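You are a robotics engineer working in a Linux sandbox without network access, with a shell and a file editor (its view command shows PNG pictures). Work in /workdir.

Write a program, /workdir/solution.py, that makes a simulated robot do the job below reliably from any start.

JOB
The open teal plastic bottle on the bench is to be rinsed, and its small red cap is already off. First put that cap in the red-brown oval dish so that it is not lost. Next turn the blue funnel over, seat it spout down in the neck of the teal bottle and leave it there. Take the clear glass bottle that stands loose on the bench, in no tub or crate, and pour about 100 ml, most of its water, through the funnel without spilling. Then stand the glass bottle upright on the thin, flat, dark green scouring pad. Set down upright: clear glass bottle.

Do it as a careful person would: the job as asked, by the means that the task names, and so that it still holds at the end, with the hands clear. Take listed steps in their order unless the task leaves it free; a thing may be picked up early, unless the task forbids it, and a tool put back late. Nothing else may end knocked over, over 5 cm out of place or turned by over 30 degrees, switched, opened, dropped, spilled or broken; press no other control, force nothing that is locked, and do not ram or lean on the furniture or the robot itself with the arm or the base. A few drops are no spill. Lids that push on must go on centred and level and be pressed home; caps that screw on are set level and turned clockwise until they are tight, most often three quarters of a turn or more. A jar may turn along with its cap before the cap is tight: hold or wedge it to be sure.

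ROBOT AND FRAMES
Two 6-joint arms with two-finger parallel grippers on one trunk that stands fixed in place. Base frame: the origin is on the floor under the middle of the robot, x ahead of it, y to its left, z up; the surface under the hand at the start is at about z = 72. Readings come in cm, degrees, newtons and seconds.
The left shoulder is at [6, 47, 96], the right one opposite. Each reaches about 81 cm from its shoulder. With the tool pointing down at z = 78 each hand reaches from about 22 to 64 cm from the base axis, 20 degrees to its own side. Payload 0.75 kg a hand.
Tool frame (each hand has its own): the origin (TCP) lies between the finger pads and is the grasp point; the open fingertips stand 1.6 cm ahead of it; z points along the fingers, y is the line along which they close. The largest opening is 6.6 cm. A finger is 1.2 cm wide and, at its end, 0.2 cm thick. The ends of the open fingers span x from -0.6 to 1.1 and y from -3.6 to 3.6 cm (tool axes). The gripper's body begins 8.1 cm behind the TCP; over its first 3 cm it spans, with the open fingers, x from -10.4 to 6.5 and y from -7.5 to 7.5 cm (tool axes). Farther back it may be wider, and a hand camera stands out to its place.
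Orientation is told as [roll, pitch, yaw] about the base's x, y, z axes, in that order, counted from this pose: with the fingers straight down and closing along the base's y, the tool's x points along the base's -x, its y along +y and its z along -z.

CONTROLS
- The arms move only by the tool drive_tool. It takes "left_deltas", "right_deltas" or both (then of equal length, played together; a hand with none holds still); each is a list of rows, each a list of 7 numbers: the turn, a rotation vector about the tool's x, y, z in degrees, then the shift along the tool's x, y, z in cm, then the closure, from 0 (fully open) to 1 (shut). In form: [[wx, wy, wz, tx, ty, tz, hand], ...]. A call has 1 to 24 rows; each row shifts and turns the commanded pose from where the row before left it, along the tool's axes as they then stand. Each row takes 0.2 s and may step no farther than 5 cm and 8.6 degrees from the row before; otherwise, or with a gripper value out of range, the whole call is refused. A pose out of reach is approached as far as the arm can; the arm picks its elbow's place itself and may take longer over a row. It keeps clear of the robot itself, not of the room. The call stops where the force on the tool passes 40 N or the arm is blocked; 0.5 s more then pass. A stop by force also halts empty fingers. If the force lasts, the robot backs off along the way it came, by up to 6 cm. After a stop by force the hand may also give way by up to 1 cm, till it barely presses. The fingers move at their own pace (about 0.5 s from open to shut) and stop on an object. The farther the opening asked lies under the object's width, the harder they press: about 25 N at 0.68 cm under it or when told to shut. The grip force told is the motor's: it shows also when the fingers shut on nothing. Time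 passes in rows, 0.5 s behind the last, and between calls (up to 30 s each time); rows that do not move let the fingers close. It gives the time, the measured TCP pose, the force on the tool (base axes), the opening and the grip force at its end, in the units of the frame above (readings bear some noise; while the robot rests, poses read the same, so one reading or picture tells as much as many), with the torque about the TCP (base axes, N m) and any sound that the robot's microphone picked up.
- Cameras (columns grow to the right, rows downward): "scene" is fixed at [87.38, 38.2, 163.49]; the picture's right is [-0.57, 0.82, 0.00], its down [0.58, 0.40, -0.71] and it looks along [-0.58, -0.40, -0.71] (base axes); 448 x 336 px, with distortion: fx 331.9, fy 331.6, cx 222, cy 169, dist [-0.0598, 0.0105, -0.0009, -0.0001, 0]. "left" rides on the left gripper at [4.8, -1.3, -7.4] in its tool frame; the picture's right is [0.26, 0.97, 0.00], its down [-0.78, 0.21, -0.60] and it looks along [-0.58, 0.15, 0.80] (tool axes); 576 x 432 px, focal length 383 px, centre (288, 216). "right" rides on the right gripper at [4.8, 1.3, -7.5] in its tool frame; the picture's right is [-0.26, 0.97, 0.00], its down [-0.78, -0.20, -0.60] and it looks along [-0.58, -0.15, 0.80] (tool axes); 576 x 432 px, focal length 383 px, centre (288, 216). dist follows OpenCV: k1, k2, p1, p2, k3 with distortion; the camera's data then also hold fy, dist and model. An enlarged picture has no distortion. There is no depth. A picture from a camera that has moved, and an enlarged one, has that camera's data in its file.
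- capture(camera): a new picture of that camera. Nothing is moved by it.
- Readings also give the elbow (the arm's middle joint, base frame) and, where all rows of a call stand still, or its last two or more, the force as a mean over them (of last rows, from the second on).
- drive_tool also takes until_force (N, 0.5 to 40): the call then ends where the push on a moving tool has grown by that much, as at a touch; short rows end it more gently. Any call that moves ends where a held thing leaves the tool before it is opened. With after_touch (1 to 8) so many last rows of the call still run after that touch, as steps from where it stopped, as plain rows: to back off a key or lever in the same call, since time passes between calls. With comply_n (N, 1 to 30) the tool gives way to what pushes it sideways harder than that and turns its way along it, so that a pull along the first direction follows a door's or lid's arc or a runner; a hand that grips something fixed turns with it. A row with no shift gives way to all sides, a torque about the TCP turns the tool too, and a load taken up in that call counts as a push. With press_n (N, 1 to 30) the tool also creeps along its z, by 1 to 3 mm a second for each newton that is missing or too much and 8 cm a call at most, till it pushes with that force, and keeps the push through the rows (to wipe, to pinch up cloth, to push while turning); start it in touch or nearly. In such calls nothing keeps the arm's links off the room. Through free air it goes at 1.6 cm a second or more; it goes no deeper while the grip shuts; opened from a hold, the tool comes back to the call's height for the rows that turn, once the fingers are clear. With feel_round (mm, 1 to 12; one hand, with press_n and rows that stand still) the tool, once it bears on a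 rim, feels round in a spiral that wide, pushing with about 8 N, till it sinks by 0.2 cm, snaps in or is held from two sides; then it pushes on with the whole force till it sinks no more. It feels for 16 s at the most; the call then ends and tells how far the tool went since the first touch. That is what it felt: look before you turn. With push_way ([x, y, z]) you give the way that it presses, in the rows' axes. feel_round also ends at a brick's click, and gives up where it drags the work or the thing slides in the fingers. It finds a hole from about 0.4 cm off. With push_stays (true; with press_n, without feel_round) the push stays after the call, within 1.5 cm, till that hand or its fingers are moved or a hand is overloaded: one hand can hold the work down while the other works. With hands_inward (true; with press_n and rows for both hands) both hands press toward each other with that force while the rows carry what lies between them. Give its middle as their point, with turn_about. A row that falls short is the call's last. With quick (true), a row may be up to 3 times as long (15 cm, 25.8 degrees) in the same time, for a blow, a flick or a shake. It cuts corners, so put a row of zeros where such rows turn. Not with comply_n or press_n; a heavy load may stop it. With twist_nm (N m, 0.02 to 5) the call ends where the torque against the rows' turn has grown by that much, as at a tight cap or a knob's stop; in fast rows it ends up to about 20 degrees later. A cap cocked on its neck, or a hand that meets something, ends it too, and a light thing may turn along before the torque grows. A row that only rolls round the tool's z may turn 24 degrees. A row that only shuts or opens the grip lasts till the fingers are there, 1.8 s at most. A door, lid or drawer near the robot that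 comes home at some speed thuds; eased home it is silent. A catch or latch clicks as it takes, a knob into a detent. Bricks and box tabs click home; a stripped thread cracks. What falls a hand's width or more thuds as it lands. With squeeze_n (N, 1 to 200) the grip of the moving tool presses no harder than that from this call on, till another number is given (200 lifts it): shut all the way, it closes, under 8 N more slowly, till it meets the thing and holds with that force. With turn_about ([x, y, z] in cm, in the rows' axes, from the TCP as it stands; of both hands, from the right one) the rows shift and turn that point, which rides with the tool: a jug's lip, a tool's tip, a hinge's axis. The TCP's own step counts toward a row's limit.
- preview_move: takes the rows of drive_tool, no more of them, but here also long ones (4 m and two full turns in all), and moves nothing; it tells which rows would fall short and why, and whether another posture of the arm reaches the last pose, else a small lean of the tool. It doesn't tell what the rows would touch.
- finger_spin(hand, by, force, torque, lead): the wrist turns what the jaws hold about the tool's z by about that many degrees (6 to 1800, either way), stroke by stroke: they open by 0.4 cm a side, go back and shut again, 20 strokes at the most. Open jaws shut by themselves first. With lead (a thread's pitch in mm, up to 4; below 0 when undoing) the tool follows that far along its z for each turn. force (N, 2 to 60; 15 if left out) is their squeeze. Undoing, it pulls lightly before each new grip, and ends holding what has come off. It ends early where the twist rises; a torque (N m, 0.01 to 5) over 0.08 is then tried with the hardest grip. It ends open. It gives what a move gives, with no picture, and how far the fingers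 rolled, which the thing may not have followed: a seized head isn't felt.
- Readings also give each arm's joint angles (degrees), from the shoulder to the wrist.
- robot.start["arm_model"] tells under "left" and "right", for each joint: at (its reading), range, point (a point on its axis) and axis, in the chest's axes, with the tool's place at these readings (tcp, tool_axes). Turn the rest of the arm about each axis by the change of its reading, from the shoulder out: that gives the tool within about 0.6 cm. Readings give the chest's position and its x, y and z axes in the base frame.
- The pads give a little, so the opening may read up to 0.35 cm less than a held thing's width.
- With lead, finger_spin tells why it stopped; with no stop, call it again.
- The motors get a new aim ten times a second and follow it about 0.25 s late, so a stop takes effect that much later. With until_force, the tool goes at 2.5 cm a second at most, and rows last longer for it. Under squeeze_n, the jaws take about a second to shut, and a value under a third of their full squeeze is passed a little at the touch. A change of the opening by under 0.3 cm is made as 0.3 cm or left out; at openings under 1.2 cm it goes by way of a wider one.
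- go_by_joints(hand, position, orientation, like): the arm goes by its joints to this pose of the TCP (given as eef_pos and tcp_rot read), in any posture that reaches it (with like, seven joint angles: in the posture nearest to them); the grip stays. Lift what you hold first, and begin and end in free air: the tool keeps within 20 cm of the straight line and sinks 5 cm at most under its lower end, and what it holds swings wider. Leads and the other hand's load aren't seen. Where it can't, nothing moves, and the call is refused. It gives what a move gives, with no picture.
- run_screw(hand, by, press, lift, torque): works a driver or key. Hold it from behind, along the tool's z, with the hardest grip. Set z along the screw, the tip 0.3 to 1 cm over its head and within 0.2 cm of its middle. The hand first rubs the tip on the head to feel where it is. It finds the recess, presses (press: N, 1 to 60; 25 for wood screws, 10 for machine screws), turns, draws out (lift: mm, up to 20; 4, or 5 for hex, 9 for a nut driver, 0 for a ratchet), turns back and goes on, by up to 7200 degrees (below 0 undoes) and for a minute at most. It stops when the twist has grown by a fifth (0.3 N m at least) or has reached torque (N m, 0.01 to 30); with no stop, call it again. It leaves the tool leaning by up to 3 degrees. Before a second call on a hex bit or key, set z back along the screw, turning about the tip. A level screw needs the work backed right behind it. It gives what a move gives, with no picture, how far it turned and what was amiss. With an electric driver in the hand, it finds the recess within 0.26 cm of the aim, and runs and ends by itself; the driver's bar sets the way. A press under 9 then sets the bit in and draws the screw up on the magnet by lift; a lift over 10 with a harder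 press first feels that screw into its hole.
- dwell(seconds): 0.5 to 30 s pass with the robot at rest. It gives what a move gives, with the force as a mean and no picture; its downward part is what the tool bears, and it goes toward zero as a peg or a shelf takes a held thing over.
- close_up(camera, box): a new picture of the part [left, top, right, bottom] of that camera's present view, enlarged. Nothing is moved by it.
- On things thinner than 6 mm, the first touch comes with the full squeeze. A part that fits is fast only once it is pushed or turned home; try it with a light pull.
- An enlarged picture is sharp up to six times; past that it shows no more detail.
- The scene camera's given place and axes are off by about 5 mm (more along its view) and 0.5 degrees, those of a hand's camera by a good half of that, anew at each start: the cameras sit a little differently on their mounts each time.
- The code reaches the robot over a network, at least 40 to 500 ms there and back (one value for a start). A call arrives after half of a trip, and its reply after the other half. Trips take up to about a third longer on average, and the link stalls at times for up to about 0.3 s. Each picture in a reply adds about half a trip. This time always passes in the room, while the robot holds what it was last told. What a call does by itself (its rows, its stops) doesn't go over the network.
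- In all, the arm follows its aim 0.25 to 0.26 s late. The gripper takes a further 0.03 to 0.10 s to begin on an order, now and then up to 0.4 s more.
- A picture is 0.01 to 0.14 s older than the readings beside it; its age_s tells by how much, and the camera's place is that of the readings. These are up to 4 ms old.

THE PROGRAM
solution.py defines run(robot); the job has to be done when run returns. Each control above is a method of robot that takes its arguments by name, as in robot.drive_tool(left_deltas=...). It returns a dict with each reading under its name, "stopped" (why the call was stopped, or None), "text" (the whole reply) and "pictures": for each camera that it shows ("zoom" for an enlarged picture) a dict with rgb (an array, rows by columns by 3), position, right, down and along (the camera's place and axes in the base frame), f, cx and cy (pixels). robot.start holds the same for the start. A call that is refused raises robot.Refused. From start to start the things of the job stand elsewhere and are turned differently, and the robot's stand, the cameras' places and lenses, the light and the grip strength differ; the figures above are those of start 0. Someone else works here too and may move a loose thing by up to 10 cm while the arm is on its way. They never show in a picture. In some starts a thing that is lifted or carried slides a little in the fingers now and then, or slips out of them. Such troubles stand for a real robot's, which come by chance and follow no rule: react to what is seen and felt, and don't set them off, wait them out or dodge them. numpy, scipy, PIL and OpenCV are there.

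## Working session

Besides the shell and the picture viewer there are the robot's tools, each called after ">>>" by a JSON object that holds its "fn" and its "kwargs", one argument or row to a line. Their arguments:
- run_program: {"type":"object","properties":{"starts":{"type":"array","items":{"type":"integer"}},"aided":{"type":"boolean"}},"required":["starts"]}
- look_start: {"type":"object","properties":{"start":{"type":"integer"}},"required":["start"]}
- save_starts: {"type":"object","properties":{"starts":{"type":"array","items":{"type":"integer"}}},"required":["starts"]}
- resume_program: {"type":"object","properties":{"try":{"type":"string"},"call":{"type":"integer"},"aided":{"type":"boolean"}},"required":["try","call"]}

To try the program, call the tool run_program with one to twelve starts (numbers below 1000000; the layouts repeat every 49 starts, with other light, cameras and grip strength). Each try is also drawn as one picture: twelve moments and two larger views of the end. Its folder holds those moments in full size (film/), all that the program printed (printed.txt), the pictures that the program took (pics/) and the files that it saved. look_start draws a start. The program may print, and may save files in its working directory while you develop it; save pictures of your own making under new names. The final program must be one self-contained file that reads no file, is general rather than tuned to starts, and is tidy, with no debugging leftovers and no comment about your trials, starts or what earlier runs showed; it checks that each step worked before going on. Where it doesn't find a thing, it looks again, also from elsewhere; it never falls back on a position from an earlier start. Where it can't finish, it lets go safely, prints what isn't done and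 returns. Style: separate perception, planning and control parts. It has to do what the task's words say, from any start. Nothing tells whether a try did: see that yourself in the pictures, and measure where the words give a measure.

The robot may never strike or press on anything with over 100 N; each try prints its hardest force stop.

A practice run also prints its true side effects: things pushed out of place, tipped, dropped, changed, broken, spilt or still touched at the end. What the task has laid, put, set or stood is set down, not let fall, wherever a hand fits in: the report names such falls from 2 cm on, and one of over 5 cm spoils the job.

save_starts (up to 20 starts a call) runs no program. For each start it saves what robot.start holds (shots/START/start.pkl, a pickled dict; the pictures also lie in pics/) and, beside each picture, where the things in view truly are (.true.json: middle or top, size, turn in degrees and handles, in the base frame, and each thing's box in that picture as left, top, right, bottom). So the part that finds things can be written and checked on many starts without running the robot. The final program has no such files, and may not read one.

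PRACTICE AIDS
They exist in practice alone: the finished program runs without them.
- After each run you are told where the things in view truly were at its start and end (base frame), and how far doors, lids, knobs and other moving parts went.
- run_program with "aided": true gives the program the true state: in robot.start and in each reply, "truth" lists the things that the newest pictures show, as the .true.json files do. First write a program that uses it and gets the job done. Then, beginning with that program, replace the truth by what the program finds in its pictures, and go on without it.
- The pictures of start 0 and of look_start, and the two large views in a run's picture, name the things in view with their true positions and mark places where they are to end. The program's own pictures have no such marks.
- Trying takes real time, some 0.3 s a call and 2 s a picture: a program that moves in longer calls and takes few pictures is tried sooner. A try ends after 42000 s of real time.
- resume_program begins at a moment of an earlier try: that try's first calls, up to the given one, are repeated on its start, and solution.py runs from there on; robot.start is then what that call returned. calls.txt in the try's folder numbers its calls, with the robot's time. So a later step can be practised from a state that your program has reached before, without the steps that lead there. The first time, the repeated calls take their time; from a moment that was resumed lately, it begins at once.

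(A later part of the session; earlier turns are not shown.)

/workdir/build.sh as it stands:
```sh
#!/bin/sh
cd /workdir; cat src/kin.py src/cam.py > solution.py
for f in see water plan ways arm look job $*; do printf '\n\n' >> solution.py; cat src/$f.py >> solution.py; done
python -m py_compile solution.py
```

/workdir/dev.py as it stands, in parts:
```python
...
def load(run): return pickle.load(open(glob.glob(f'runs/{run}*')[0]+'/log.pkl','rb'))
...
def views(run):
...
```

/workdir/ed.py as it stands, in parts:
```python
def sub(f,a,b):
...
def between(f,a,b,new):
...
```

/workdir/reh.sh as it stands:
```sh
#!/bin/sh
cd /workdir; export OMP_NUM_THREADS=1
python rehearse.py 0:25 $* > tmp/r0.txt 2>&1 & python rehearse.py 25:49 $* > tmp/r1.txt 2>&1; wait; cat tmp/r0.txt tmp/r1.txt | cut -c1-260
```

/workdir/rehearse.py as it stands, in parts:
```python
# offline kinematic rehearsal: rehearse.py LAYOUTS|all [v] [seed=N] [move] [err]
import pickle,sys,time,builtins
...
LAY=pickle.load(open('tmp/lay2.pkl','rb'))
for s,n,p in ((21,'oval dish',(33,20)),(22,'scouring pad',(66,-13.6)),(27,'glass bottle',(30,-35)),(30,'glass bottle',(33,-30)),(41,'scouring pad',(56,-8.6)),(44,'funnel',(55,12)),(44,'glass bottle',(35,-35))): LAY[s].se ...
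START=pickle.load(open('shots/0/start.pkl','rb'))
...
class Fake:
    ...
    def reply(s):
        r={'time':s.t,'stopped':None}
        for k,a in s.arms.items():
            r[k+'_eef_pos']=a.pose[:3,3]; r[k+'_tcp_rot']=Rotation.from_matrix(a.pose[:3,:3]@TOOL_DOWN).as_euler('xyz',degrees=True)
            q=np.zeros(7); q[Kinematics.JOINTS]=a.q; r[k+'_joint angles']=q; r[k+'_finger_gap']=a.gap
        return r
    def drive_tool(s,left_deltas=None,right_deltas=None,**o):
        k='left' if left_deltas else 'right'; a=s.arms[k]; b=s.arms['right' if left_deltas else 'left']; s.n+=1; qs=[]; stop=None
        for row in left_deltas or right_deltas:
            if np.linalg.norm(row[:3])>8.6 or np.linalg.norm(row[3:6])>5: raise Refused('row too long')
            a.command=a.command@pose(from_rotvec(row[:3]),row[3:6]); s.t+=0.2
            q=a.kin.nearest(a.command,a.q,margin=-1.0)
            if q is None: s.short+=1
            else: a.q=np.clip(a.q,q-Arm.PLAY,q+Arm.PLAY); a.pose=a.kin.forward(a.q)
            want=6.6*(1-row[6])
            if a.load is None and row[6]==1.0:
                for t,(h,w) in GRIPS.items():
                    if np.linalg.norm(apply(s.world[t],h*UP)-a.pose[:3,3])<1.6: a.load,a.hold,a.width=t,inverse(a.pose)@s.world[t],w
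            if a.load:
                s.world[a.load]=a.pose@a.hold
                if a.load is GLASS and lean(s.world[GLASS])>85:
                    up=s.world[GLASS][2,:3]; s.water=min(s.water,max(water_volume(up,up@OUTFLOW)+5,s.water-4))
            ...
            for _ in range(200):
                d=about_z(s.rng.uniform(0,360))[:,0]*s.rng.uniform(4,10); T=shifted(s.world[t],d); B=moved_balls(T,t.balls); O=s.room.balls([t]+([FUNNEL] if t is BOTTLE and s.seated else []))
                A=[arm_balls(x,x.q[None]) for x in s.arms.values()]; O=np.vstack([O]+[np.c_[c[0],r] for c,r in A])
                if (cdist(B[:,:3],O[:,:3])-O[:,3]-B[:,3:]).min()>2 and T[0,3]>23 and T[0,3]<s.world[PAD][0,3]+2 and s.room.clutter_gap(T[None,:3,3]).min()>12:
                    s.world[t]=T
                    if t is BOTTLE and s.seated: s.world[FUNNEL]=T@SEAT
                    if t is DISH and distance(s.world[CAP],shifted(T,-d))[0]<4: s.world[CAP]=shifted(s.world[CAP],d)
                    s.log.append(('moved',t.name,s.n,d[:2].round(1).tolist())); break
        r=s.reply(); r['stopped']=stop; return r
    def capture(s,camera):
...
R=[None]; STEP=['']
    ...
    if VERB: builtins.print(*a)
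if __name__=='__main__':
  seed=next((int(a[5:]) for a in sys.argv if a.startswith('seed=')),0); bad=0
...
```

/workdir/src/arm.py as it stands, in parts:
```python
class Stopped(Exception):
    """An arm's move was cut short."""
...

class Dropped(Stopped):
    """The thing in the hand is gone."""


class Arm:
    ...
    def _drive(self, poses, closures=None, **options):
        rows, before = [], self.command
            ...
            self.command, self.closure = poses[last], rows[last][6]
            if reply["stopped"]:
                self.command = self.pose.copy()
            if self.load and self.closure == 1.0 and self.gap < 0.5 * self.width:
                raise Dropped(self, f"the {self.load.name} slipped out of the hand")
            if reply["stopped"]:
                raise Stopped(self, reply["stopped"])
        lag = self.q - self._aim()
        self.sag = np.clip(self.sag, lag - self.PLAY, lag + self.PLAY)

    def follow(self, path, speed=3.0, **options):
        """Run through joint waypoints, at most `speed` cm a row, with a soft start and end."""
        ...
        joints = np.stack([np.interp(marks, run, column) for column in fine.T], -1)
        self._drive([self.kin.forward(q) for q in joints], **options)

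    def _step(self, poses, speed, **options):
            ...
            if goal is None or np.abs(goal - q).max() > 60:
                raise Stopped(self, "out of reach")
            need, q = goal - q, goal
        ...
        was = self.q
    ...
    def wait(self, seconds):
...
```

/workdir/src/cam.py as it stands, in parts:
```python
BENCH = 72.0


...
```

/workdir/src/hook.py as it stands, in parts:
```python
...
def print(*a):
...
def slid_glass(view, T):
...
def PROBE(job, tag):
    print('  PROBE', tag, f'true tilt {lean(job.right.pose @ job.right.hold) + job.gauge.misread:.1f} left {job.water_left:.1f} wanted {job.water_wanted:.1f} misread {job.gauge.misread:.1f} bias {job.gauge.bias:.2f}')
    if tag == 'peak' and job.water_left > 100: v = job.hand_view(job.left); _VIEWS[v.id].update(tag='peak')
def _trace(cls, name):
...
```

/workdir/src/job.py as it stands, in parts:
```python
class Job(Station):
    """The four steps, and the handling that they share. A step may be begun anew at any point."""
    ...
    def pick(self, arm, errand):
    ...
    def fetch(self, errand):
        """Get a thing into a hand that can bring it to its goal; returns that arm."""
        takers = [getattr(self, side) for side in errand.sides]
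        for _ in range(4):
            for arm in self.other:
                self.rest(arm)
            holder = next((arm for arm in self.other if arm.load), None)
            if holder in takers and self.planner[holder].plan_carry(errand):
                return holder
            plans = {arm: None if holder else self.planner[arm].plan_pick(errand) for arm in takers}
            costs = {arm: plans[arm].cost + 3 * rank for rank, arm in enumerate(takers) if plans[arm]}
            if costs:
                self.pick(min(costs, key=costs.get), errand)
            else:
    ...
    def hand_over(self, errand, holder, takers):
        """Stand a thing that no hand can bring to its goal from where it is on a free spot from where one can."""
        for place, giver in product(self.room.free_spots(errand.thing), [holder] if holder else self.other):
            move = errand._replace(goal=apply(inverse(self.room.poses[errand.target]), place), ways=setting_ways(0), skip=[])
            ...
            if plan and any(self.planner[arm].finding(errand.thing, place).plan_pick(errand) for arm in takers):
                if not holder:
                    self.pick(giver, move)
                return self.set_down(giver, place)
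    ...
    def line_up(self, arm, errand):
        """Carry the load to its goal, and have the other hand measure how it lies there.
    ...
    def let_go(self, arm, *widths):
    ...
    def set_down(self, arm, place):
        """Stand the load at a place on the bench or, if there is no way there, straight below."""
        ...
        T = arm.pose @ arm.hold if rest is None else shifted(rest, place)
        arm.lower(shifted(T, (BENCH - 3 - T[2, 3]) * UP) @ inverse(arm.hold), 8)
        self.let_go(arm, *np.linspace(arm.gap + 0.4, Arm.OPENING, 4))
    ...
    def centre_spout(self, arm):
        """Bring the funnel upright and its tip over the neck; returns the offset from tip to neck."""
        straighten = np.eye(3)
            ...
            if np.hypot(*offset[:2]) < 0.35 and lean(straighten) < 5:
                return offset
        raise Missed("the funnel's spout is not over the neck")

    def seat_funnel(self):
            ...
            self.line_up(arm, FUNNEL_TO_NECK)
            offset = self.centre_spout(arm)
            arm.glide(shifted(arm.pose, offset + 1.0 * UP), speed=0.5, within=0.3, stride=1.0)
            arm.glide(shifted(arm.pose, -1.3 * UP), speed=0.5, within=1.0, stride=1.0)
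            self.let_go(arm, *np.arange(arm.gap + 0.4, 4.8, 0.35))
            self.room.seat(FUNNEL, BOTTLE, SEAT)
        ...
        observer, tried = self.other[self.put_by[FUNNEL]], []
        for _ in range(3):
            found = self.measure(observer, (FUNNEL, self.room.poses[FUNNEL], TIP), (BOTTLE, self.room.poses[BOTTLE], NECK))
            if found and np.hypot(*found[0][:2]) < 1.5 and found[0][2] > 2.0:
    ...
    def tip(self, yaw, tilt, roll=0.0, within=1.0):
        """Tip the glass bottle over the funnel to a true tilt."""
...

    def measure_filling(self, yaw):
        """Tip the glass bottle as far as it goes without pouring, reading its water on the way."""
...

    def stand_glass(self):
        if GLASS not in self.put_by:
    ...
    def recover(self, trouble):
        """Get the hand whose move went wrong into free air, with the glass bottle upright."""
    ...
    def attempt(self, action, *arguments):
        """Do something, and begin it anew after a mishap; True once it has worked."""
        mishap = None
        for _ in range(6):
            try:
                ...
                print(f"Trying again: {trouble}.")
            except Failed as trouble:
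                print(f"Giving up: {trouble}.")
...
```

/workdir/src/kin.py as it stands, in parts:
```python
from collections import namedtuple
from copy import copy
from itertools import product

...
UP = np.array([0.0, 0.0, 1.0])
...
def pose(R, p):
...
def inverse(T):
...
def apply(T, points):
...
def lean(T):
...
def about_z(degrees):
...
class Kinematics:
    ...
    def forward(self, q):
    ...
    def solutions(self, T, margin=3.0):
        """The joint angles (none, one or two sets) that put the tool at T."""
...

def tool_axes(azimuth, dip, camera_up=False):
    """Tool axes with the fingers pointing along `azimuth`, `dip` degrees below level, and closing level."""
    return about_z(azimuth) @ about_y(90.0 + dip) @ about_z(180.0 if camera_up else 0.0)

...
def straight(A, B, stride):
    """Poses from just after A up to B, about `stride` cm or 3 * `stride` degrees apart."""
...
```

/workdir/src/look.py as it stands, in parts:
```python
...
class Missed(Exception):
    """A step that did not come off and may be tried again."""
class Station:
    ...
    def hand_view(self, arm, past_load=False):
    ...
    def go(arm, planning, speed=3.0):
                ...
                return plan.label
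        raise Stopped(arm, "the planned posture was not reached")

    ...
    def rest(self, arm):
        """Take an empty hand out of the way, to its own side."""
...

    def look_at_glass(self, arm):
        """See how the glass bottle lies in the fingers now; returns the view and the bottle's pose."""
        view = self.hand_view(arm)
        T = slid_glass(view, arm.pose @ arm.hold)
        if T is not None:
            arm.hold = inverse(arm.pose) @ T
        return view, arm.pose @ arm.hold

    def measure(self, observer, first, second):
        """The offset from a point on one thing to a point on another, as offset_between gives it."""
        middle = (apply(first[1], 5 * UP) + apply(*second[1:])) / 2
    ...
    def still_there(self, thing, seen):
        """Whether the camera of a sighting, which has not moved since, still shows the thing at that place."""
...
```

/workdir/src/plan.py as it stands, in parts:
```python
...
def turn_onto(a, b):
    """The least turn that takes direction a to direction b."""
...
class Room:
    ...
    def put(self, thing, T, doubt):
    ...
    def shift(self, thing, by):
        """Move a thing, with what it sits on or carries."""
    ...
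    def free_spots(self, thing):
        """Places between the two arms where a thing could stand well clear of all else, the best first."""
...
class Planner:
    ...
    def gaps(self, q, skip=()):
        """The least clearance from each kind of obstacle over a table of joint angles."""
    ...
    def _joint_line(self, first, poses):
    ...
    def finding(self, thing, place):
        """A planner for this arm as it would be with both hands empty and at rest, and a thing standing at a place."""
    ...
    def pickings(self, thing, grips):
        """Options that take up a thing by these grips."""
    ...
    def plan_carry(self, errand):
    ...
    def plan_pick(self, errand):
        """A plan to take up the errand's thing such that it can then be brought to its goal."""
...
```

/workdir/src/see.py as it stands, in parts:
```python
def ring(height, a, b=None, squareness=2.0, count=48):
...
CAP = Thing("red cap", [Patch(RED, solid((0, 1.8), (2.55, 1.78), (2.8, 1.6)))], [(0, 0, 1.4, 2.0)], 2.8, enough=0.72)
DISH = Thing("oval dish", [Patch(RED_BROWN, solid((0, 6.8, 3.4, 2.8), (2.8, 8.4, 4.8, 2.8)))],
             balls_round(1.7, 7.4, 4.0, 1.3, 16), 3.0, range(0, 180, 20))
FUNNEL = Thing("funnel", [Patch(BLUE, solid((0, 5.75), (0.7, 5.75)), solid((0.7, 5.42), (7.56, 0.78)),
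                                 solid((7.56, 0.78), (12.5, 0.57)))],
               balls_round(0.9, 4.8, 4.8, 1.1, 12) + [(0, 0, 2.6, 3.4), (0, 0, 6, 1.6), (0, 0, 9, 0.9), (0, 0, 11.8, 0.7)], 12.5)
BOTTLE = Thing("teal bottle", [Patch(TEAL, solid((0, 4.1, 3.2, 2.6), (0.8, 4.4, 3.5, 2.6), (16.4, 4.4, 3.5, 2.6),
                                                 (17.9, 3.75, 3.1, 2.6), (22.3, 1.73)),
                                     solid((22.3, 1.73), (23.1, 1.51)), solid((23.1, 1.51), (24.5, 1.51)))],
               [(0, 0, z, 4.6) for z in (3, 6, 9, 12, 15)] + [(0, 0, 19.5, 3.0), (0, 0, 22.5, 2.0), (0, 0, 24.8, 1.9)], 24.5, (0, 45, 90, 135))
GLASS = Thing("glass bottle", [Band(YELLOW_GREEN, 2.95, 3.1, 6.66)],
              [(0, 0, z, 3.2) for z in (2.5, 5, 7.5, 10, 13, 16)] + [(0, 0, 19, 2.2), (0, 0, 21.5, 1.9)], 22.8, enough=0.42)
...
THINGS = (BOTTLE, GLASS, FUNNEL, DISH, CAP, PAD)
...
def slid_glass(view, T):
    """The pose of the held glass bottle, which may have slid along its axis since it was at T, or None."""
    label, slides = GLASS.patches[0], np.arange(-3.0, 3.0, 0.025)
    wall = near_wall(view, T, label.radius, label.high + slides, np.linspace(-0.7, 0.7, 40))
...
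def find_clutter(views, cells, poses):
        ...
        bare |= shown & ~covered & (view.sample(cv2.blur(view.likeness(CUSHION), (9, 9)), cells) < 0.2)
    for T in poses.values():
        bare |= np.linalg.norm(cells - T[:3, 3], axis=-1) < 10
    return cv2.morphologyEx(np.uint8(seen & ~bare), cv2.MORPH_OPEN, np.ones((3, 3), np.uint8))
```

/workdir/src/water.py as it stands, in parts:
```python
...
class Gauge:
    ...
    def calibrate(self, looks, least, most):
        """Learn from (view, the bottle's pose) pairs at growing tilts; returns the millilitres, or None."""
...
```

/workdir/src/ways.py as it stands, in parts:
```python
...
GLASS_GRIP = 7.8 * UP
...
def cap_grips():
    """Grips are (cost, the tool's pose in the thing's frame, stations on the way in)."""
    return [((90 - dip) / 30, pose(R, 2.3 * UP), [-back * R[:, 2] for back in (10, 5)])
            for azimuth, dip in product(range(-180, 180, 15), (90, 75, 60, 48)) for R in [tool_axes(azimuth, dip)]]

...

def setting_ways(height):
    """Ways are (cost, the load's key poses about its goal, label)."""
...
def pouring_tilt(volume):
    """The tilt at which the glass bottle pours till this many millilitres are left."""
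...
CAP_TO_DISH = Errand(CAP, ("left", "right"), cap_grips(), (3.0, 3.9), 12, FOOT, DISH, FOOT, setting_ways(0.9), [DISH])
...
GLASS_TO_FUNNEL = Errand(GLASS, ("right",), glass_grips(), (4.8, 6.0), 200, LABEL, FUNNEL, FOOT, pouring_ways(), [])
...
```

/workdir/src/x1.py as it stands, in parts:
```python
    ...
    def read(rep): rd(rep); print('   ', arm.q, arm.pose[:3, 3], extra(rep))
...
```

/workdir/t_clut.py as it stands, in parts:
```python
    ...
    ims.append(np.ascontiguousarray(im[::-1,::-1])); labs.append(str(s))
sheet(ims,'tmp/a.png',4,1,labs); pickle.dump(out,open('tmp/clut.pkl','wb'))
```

```bash
cd /workdir && cat > t_cap.py <<'E'
import sys; sys.argv=['x']
exec(open('rehearse.py').read().split("if __name__")[0])
D=pickle.load(open('runs/031_start111/views.pkl','rb'))
r=R[0]=Fake(LAY[13],np.random.default_rng(0),None); job=Job(r); job.room.free=D['free']
for V in D['views'][:9]:
    for f,n,T,sup,_ in V['seen']:
        if T is not None and (V['cam']=='scene' or n=='funnel' or (n=='oval dish' and V['call']==13)):
            t=next(t for t in THINGS if t.name==n); job.room.put(t,pose(turn_onto(T[:3,2],UP)@T[:3,:3],[*T[:2,3],72]),1)
for a in (job.left,job.right): job.rest(a)
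P=builtins.print
P({t.name:T[:2,3] for t,T in job.room.poses.items()}, job.room.poses[DISH][:2,0])
for a in (job.left,job.right):
    pl=job.planner[a]; out=[]
    for cost,keys,label in pl.pickings(CAP,CAP_TO_DISH.grips):
        poses=[T for x,y in zip(keys,keys[1:]) for T in straight(x,y,2.0)]
        for q in a.kin.solutions(keys[0]):
            line=pl._joint_line(q,poses)
            if line is not None: z=keys[1][:3,2]; out.append((pl.gaps(line,[CAP]),np.degrees(np.arctan2(z[1],z[0])),np.degrees(np.arcsin(-z[2])),line[-1]))
    out.sort(key=lambda o:-min(o[0]-pl.NEEDED))
    for o in out[:8]: P(a.side,o[0],round(o[1]),round(o[2]),o[3].round())
E
python t_cap.py
```

```text
{'funnel': array([54. , 11.1]), 'teal bottle': array([34.4, -8.4]), 'glass bottle': array([ 56., -26.]), 'oval dish': array([36. , 11.5]), 'red cap': array([36.9,  1.4]), 'scouring pad': array([ 65.7, -16.9])} [-0.  1.]
left [ 0.2 43.5  0.7 11.8 -0.2] -60 75 [55. 40. 80.  2. 46. -6.]
left [ 0.  45.3  0.7 10.  -1. ] -60 60 [ 55.  34.  95.   7.  21. -11.]
left [-0.2 44.9  0.7 13.9 -1.2] -105 60 [  47.   40.   83. -144.  -46.   99.]
left [-0.2 44.9  0.7 13.9 -1.2] -105 60 [ 47.  40.  83.  36.  46. -81.]
left [-0.4 45.7  0.7  9.3 -0.3] -45 60 [  58.   34.   94.  163.  -23. -153.]
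left [-0.4 45.7  0.7  9.3 -0.3] -45 60 [ 58.  34.  94. -17.  23.  27.]
left [ 0.8 45.1  0.7 11.1 -1.7] -75 60 [ 52.  35.  93.  26.  26. -44.]
left [ 0.8 45.1  0.7 11.1 -1.7] -75 60 [  52.   35.   93. -154.  -26.  136.]
right [-1.2 35.6  0.7  7.8 13.6] -30 60 [ 67.  59.  45. -30.  81. 104.]
right [-1.2 35.6  0.7  7.8 13.6] -30 60 [ 67.  59.  45. 150. -81. -76.]
right [-1.4 36.5  0.7 11.4 18.1] -30 75 [ 63.  56.  47. -15.  78.  96.]
right [-1.4 36.5  0.7 11.4 18.1] -30 75 [ 63.  56.  47. 165. -78. -84.]
right [-1.5 43.5  0.7  2.5 17.1] 0 48 [ 70.  47.  75. 129. -54. -80.]
right [-1.5 43.5  0.7  2.5 17.1] 0 48 [ 70.  47.  75. -51.  54. 100.]
right [-1.7 42.1  0.7  6.3 17.7] 0 60 [ 67.  47.  70. -34.  55.  84.]
right [-1.7 42.1  0.7  6.3 17.7] 0 60 [ 67.  47.  70. 146. -55. -96.]
```

```bash
cd /workdir && cat > t_map.py <<'E'
from dev import *
import glob
tiles=[]
for run in sys.argv[1:]:
    D=pickle.load(open(f'runs/{run}/views.pkl','rb')); f=D['free']
    im=np.full(f.shape+(3,),255,np.uint8); im[f==0]=(200,60,40); im=cv2.resize(im,None,fx=4,fy=4,interpolation=0)
    px=lambda x,y:(int((y+90)*2+2),int(x*2+2))
    for t in D['views'][7]['truth'] or []: cv2.circle(im,px(*t['centre'][:2]),4,(0,0,0),-1)
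    for y in (47,-47): cv2.circle(im,px(6,y),6,(0,0,255),1)
    for x in range(0,110,20): cv2.line(im,px(x,-90),px(x,90),(200,200,200))
    for y in range(-80,90,20): cv2.line(im,px(0,y),px(110,y),(200,200,200))
    im=np.ascontiguousarray(im[::-1,::-1]); cv2.putText(im,run,(2,12),0,0.4,(0,0,0)); tiles.append(im)
while len(tiles)%4: tiles.append(0*tiles[0])
cv2.imwrite('tmp/a.png',np.vstack([np.hstack(tiles[i:i+4]) for i in range(0,len(tiles),4)])[...,::-1])
E
python t_map.py $(cd runs; ls -d 031*)
```

```text
(no output)
```

View /workdir/tmp/a.png

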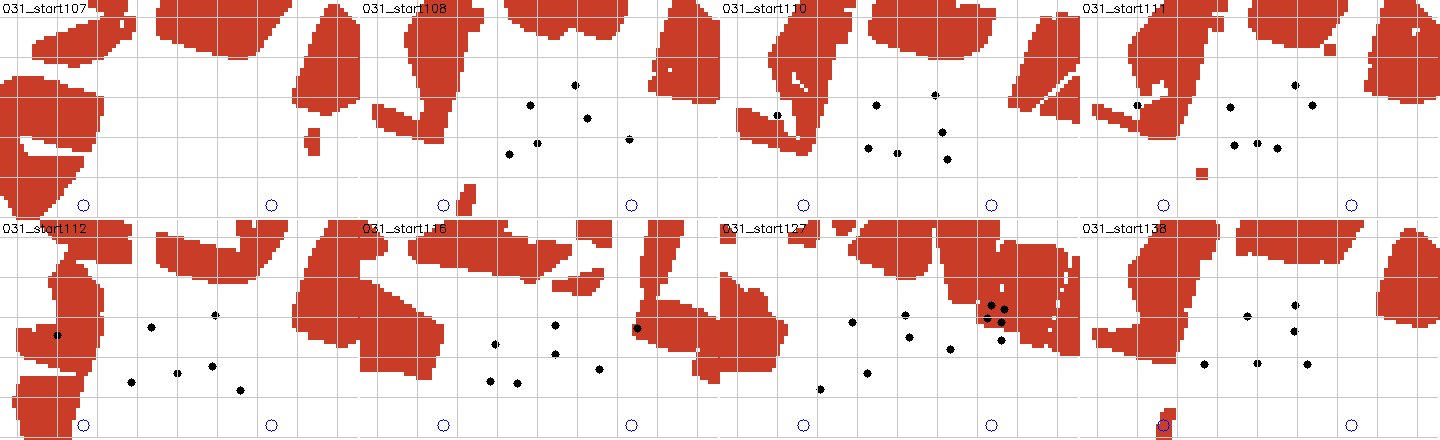

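```bash
cd /workdir && grep -v "plan .* None" runs/031_start138/trace.txt | sed -n '/seat_funnel/,/line_up/p' | grep -v "track\|spot [tgosr]" | cut -c1-160 | head -70; cat ed.py
```

```text
[90s c50] seat_funnel
  plan left 1.3 [  0. -11.  78.   0. 112.   0.] [43.2 46.  44.5 37.3  9.5] 0.0s
[95s c51] hand_over funnel  
  plan left 12.2 [ 37.  47. 114.  -3. -64.   1.] [ 4.7 46.   4.3 13.2 11.5] 0.9s
  plan right 9.5 [ 63.  39. 128.  24. -68.  -5.] [ 4.  46.   5.7  0.9 45. ] 0.3s
[95s c51] pick left funnel
[95s c51] inspect left funnel
  plan left 0.7 [39. 26. 73.  2. 66. -6.] [16.8 46.  22.4 28.9 11.4] 0.1s
  v15 c53 left spot funnel: [59.99  4.29 70.52] ax [0.03 0.01 1.  ] sup 0.92 vis 1.00 err [ 0.24 -0.48]
  plan left 12.0 [ 37.  44. 112.  -4. -56.   2.] [ 6.2 46.   5.7 14.9 11.2] 0.9s
[108s c54] close_in left funnel   
[130s c72] set_down left 
  plan left 9.1 [ 47.  36. 105. -19. -43.  12.] [10.  46.   8.2 16.5 12.1] 0.1s
STOP 74 stopped in row 6 (left hand): the force on the tool changed by as much as was asked; the commanded pose now lies on the row's line, as far along as the 
[136s c74] let_go left    
  plan left 2.2 [  0. -11.  78.   0. 112.   0.] [43.2 46.  44.5 37.3  9.5] 0.0s
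  plan right 9.3 [ 63.  39. 127.  24. -68.  -6.] [ 4.2 46.   5.7  1.  44.7] 0.3s
[151s c80] pick right funnel
[151s c80] inspect right funnel
  plan right 0.8 [ 50.  13.  93.   3.  59. -11.] [ 8.7 46.  22.7 18.8 43.5] 0.1s
  v20 c82 right spot funnel: [39.45 -6.77 72.31] ax [-0.01  0.01  1.  ] sup 0.86 vis 0.56 err [ 0.33 -0.49]
Trying again: there is no way to take the funnel to the teal bottle.
[156s c82] seat_funnel
  plan right 0.8 [  0. -11.  78.   0. 112.   0.] [27.7 46.  44.5 37.3 28.6] 0.0s
[161s c83] hand_over funnel  
  plan left 11.7 [ 56.  44. 124.  -4. -72.   1.] [12.5 46.   4.3  3.3 13.9] 0.7s
  plan right 9.5 [ 63.  39. 128.  24. -68.  -5.] [ 4.  46.   5.7  0.9 45. ] 0.3s
[161s c83] pick left funnel
[161s c83] inspect left funnel
  plan left 0.8 [61. 18. 86. -0. 61.  1.] [16.7 40.1 22.3 15.  12.7] 0.1s
  v21 c85 left spot funnel: [39.21 -6.47 70.71] ax [ 0.05 -0.02  1.  ] sup 0.92 vis 0.97 err [ 0.09 -0.19]
  plan left 11.0 [ 56.  44. 124.  -4. -72.   1.] [12.4 46.   4.3  3.1 13.9] 0.7s
[174s c86] close_in left funnel   
[194s c104] set_down left 
  plan left 8.9 [ 53.  38. 106.   6. -48.  -4.] [10.  46.   8.2 13.  12.6] 0.1s
STOP 106 stopped in row 6 (left hand): the force on the tool changed by as much as was asked; the commanded pose now lies on the row's line, as far along as the
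[199s c106] let_go left    
  plan left 2.2 [  0. -11.  78.   0. 112.   0.] [43.  46.  44.5 37.3  9.5] 0.0s
  plan right 9.5 [ 63.  39. 128.  24. -68.  -5.] [ 3.9 46.   5.7  0.9 45. ] 0.3s
[215s c113] pick right funnel
[215s c113] inspect right funnel
  plan right 0.8 [ 50.  12.  94.   3.  59. -12.] [ 8.5 46.  22.7 18.8 43.8] 0.1s
  v27 c116 scene spot funnel: [ 37.01 -10.1   71.9 ] ax [-0.  0.  1.] sup 0.97 vis 1.00 err [-1.01 -0.23]
  plan right 0.4 [ 46. -22. 120.   4.  67. -15.] [ 9.6 46.  28.9 18.6 42.8] 0.1s
  v28 c118 right spot funnel: [ 39.01 -10.27  71.56] ax [-0.    0.02  1.  ] sup 0.90 vis 1.00 err [ 0.99 -0.4 ]
Trying again: there is no way to take the funnel to the teal bottle.
[224s c118] seat_funnel
  plan right 0.8 [  0. -22.  88.   0. 113.   0.] [28.7 46.  44.5 35.1 32.5] 0.0s
[228s c119] hand_over funnel  
  plan left 11.9 [ 60.  46. 118.   0. -67.  -0.] [15.1 46.   4.3  2.9 14.7] 0.6s
  plan right 9.5 [ 63.  39. 128.  24. -68.  -5.] [ 4.5 46.   5.7  0.9 45. ] 0.3s
[228s c119] pick left funnel
[228s c119] inspect left funnel
  plan left 0.8 [63. 23. 78. -1. 64.  3.] [16.8 37.2 22.4 14.7 12.8] 0.1s
  v29 c121 left spot funnel: [ 38.15 -10.11  70.57] ax [ 0.04 -0.    1.  ] sup 0.94 vis 1.00 err [ 0.13 -0.24]
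  plan left 11.3 [ 52.  46. 117. -19. -68.   6.] [11.2 46.   4.3  6.5 13.5] 0.5s
[241s c122] close_in left funnel   
[261s c140] set_down left 
  plan left 9.0 [ 47.  38. 106. -18. -49.  10.] [ 9.8 46.   8.2 15.8 12.3] 0.1s
STOP 142 stopped in row 7 (left hand): the force on the tool changed by as much as was asked; the commanded pose now lies on the row's line, as far along as the
[266s c142] let_go left    
  plan left 2.2 [  0. -11.  78.   0. 112.   0.] [43.  46.  44.5 37.3  9.5] 0.0s
  plan right 9.9 [ 63.  39. 129.  24. -69.  -5.] [ 4.4 46.   5.7  0.9 45.2] 0.3s
[281s c148] pick right funnel
[281s c148] inspect right funnel
  plan right 0.8 [ 50.  12.  94.   3.  59. -12.] [ 8.7 46.  22.7 18.7 44. ] 0.1s
  v34 c150 right spot funnel: [40.33 -4.16 72.08] ax [-0.01  0.01  1.  ] sup 0.88 vis 0.77 err [ 0.31 -0.43]
  plan right 15.6 [ 53.  37. 142.   3. -79.  -0.] [ 1.4 46.   5.7  1.  45.4] 0.2s
[294s c152] close_in right funnel   
  plan right 1.5 [  13.   24.  100.  -66.  -74. -130.] [ 9.  46.  22.9 30.7 23.6] 0.1s
def sub(f,a,b):
    s=open('/workdir/src/'+f).read(); assert s.count(a)==1,(f,a,s.count(a)); open('/workdir/src/'+f,'w').write(s.replace(a,b))
def between(f,a,b,new):
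    s=open('/workdir/src/'+f).read(); i=s.index(a); j=s.index(b,i+1) if b else len(s); open('/workdir/src/'+f,'w').write(s[:i]+new+s[j:])
```

```bash
cd /workdir && python - <<'E'
from ed import *
sub('kin.py',"from collections import namedtuple\n","from collections import namedtuple\nfrom contextlib import suppress\n")
sub('arm.py','''class Dropped(Stopped):''','''class FellShort(Stopped):
    """The arm could not take a pose on its way."""


class Dropped(Stopped):''')
sub('arm.py','''            if reply["stopped"]:
                self.command = self.pose.copy()
''','''            short = "out of reach" in reply["text"]
            if reply["stopped"] or short:
                self.command = self.kin.forward(self.q - short * self.sag)
''')
sub('arm.py','''                raise Stopped(self, reply["stopped"])
''','''                raise Stopped(self, reply["stopped"])
            if short:
                raise FellShort(self, "a pose was out of reach")
''')
sub('arm.py','''        self._drive([self.kin.forward(q) for q in joints], **options)''','''        first, *others = (self.kin.forward(q) for q in joints)
        self._drive(straight(self.command, first, 2.8) + others, **options)''')
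sub('arm.py','''raise Stopped(self, "out of reach")''','''raise FellShort(self, "a pose is out of reach")''')
between('look.py','''        for _ in range(3):
            plan = planning()''','''        raise Stopped(arm, "the planned''','''        for _ in range(4):
            plan = planning()
            if plan is None:
                return None
            with suppress(FellShort):
                if np.abs(arm.q - plan.path).max() > 1.5:
                    arm.follow(plan.path, speed)
                if np.abs(arm.q - plan.path[-1]).max() < 25:
                    return plan.label
''')
between('look.py','''    def look_at_glass''','''    def measure(''','''    def look_at_glass(self, arm):
        """See how the glass bottle lies in the fingers now; returns the view and the bottle's pose."""
        view, believed = self.hand_view(arm), arm.pose @ arm.hold
        T = slid_glass(view, believed)
        if T is None:  # the label has slid out of the picture
            T = believed @ pose(np.eye(3), (glass_slide(arm.hold) - 3.0) * UP)
        arm.hold = inverse(arm.pose) @ T
        return view, T

''')
sub('see.py',"np.arange(-3.0, 3.0, 0.025)","np.arange(-4.0, 4.5, 0.025)")
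sub('ways.py','''def setting_ways(''','''def glass_slide(hold):
    """How far the glass bottle has slid down in the fingers."""
    return inverse(hold)[2, 3] - GLASS_GRIP[2]


def setting_ways(''')
sub('ways.py','''            for azimuth, dip in product(range(-180, 180, 15), (90, 75, 60, 48)) for R in [tool_axes(azimuth, dip)]]''',
'''            for azimuth, dip in product(range(-180, 180, 15), (90, 75, 60, 48, 105, 120)) for R in [tool_axes(azimuth, dip)]]''')
sub('ways.py','[((90 - dip) / 30, pose','[(abs(90 - dip) / 30, pose')
sub('kin.py','''def tool_axes(azimuth, dip, camera_up=False):''','''def tool_axes(azimuth, dip):''')
sub('kin.py',''' @ about_z(180.0 if camera_up else 0.0)''','')
between('see.py','''    for T in poses.values():
        bare |=''',None,'''    for T in poses.values():
        bare |= np.linalg.norm(cells - T[:3, 3], axis=-1) < 10
    taken = cv2.morphologyEx(np.uint8(seen & ~bare & (cells[..., 0] > BENCH_EDGE)), cv2.MORPH_OPEN, np.ones((3, 3), np.uint8))
    _, blobs = cv2.connectedComponents(taken)
    return taken * (np.bincount(blobs.ravel()) > 25)[blobs]
''')
sub('cam.py','BENCH = 72.0\n','BENCH, BENCH_EDGE = 72.0, 20.0  # the height of its top, and how far ahead it begins\n')
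between('job.py','''        for place, giver in product(self.room.free_spots''','''                if not holder:
                    self.pick(giver''','''        for play, place, giver in product((3.0, 0.0), self.room.free_spots(errand.thing), [holder] if holder else self.other):
            move = errand._replace(goal=apply(inverse(self.room.poses[errand.target]), place), ways=setting_ways(0), skip=[])
            plan = self.planner[giver].plan_carry(move) if holder else self.planner[giver].plan_pick(move)
            landings = place + ring(0, play, count=4 if play else 1)
            if plan and any(all(self.planner[arm].finding(errand.thing, p).plan_pick(errand) for p in landings) for arm in takers):
''')
sub('job.py','(BENCH - 3 - T[2, 3])','(BENCH - 4 - T[2, 3])')
between('job.py','''    def measure_filling''','''    def stand_glass''','''    def right_glass(self, yaw):
        for tilt in (76, 60, 30, 0):
            if tilt < lean(self.right.pose @ self.right.hold):
                self.tip(yaw, tilt)

    def watch_glass(self, yaw):
        """Look at the tipped glass bottle. If it has slid too far for pouring, stand it down to be taken anew."""
        look = self.look_at_glass(self.right)
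        if glass_slide(self.right.hold) > 2.0:
            self.right_glass(yaw)
            self.set_down(self.right, self.sources[GLASS])
            raise Missed("the glass bottle has slid in the fingers")
        return look

    def measure_filling(self, yaw):
        """Tip the glass bottle as far as it goes without pouring, reading its water on the way."""
        looks = []
        for tilt in (38, 46, 54, 62, 68, 74, 78):
            self.tip(yaw, tilt)
            self.right.wait(1.0)
            looks.append(self.watch_glass(yaw))
        self.water_left = self.gauge.calibrate(looks, 95, 200)
        if self.water_left is None:
            self.right_glass(yaw)
            raise Missed("the water in the glass bottle cannot be made out")
        self.water_wanted = max(self.water_left - self.TO_POUR, 8.0)

    def pour_round(self, yaw, peak):
        """Tip the glass bottle to a peak and back, and see what is left; where that cannot be seen, it is estimated."""
        before = self.water_left
        self.tip(yaw, 84, within=0.4)
        self.tip(yaw, peak)
        self.water_left -= max(0.6 * (before - self.water_wanted), 8)
        PROBE(self, 'peak')
        self.right.wait(2.5)
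        self.tip(yaw, 78)
        for tilt, roll in ((79, -25), (83, -25), (81, -12)):
            self.tip(yaw, tilt, roll)
            self.right.wait(2.0)
            left = self.gauge.read(*self.watch_glass(yaw), max(0.4 * before - 15, 5), before + 12)
            if left is not None:
                self.water_left = min(left, before)
                return

    def pour(self):
        """A marble in the neck shuts the mouth when the bottle is tipped far, and frees it when it is tipped back: so pour in rounds."""
        yaw, funnel = self.line_up(self.fetch(GLASS_TO_FUNNEL), GLASS_TO_FUNNEL)
        self.watch_glass(yaw)
        self.tip(yaw, 20)
        if self.water_left is None:
            self.measure_filling(yaw)
        else:
            for tilt in (50, 75):
                self.tip(yaw, tilt)
                self.watch_glass(yaw)
        peak = pouring_tilt(self.water_wanted + 42)
        while self.water_left > self.water_wanted + 5 and peak < 104 and self.still_there(FUNNEL, funnel):
            before = self.water_left
            self.pour_round(yaw, peak)
            stuck = before - self.water_left < 0.3 * (before - self.water_wanted)
            peak += np.clip((self.water_left - self.water_wanted) / 24, 0.4, 1.4) + 0.7 * stuck
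        self.right_glass(yaw)
        PROBE(self, 'upright')
        if self.water_left > self.water_wanted + 12:
            raise Missed("too little water has come out")
        print(f"About {self.TO_POUR + self.water_wanted - self.water_left:.0f} ml are poured.")

''')
between('job.py','''        mishap = None
        for _ in range(6):''','''            except Failed as''','''        for _ in range(7):
            try:
                action(*arguments)
                return True
            except Stopped as trouble:
                print(f"The {trouble.arm.side} arm stopped: {trouble}.")
                with suppress(Stopped, self.robot.Refused):
                    self.recover(trouble)
            except (Missed, self.robot.Refused) as trouble:
                print(f"Trying again: {trouble}.")
''')
s=open('rehearse.py').read()
s=s.replace("r={'time':s.t,'stopped':None}","r={'time':s.t,'stopped':None,'text':''}")
s=s.replace("if q is None: s.short+=1\n","if q is None: s.short+=1; a.command=a.pose.copy(); short=True; qs.append(a.q); break\n").replace("qs=[]; stop=None","qs=[]; stop=None; short=False").replace("r['stopped']=stop; return r","r['stopped']=stop; r['text']='out of reach'*short; return r")
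open('rehearse.py','w').write(s)
s=open('src/hook.py').read()
s=s.replace("job.water_left > 100","job.water_left > 60")
open('src/hook.py','w').write(s)
E
grep -n "camera_up" src/{kin,cam,see,water,plan,ways,arm,look,job}.py; ./build.sh hook && python t_cap.py | head -6
```

```text
{'funnel': array([54. , 11.1]), 'teal bottle': array([34.4, -8.4]), 'glass bottle': array([ 56., -26.]), 'oval dish': array([36. , 11.5]), 'red cap': array([36.9,  1.4]), 'scouring pad': array([ 65.7, -16.9])} [-0.  1.]
left [ 1.6 46.   0.9 12.  -0.6] -75 75 [ 54.  40.  79.   7.  47. 155.]
left [ 1.4 46.   0.9 12.4 -0.8] -90 75 [ 53.  41.  76.  12.  51. 136.]
left [ 1.4 46.   0.9 12.4 -0.8] -90 75 [  53.   41.   76. -168.  -51.  -44.]
left [ 0.3 46.   1.1  6.4 -0.3] -45 60 [ 58.  34.  94. 163. -23.  27.]
left [ 0.3 46.   1.1  6.4 -0.3] -45 60 [  58.   34.   94.  -17.   23. -153.]
```

```bash
cd /workdir && sed -i 's/right_glass/tip_back/g' src/job.py && ./build.sh hook && time ./reh.sh q move
```

```text
 5 ok  397s llrml   Trying again: the glass bottle cannot be seen standing on the pad. Trying again: there is no way to take the glass bottle to the scouring pad. ('moved', 'glass bottle', 156, [-0.2, 9.4]) (14)
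 8 ok  407s llrmr   Trying again: the glass bottle cannot be seen standing on the pad. ('moved', 'glass bottle', 160, [-1.2, 8.7]) (16)
12 BAD 176s lml   Trying again: the funnel cannot be seen in the neck. Giving up: the funnel cannot be found. ('moved', 'teal bottle', 58, [8.1, -0.2]) (10)
19 ok  319s lmlr  things 0.9 r:line_up/glass ('moved', 'teal bottle', 57, [-0.9, -5.3]) (10)
21 ok  338s mllr   Trying again: the dish is not where it was. ('moved', 'oval dish', 16, [2.3, -6.5]) (12)
bad 1
29 ok  388s llmrl  things 0.9 r:line_up/glass Trying again: the way to the scouring pad is blocked. ('moved', 'scouring pad', 87, [-4.6, 6.7]) (22)
31 ok  335s mllr  things 0.4 r:back_away ('moved', 'teal bottle', 6, [6.0, -3.3]) (12)
32 ok  352s llmr  things -1.4 r:stand_glass; clutter 1.9 r:rest ('moved', 'scouring pad', 98, [-5.5, -2.1]) (11)
40 ok  383s lmllr  things -0.4 l:set_down Trying again: there is no way to take the funnel to the teal bottle. ('moved', 'teal bottle', 43, [-5.9, 7.9]) (15)
45 ok  337s llmr  arm -0.3 r:back_away ('moved', 'scouring pad', 91, [-6.3, -1.6]) (11)
bad 0
real	4m56.804s
user	9m28.341s
sys	0m4.855s
```

```bash
cd /workdir && python - <<'E'
from ed import *
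sub('job.py','''"""Bring the funnel upright and its tip over the neck; returns the offset from tip to neck."""''','''"""Bring the funnel upright and its tip over the neck; returns the offset from tip to neck, and the bottle's sighting."""''')
sub('job.py','''                return offset
''','''                return offset, seen[1]
''')
sub('job.py','offset = self.centre_spout(arm)','offset, bottle = self.centre_spout(arm)')
sub('job.py','''            self.let_go(arm, *np.arange(arm.gap + 0.4, 4.8, 0.35))''','''            if not self.still_there(BOTTLE, bottle):
                arm.shift(6 * UP, speed=0.6)
                raise Missed("the teal bottle is not where it was")
            self.let_go(arm, *np.arange(arm.gap + 0.4, 4.8, 0.35))''')
E
./build.sh hook && python rehearse.py 12 move
```

```text
12 ok  498s lmlrrr  things 0.3 r:stand_glass Trying again: the teal bottle is not where it was. Trying again: the way to the teal bottle is blocked. ('moved', 'teal bottle', 58, [8.1, -0.2]) (41)
bad 0
```

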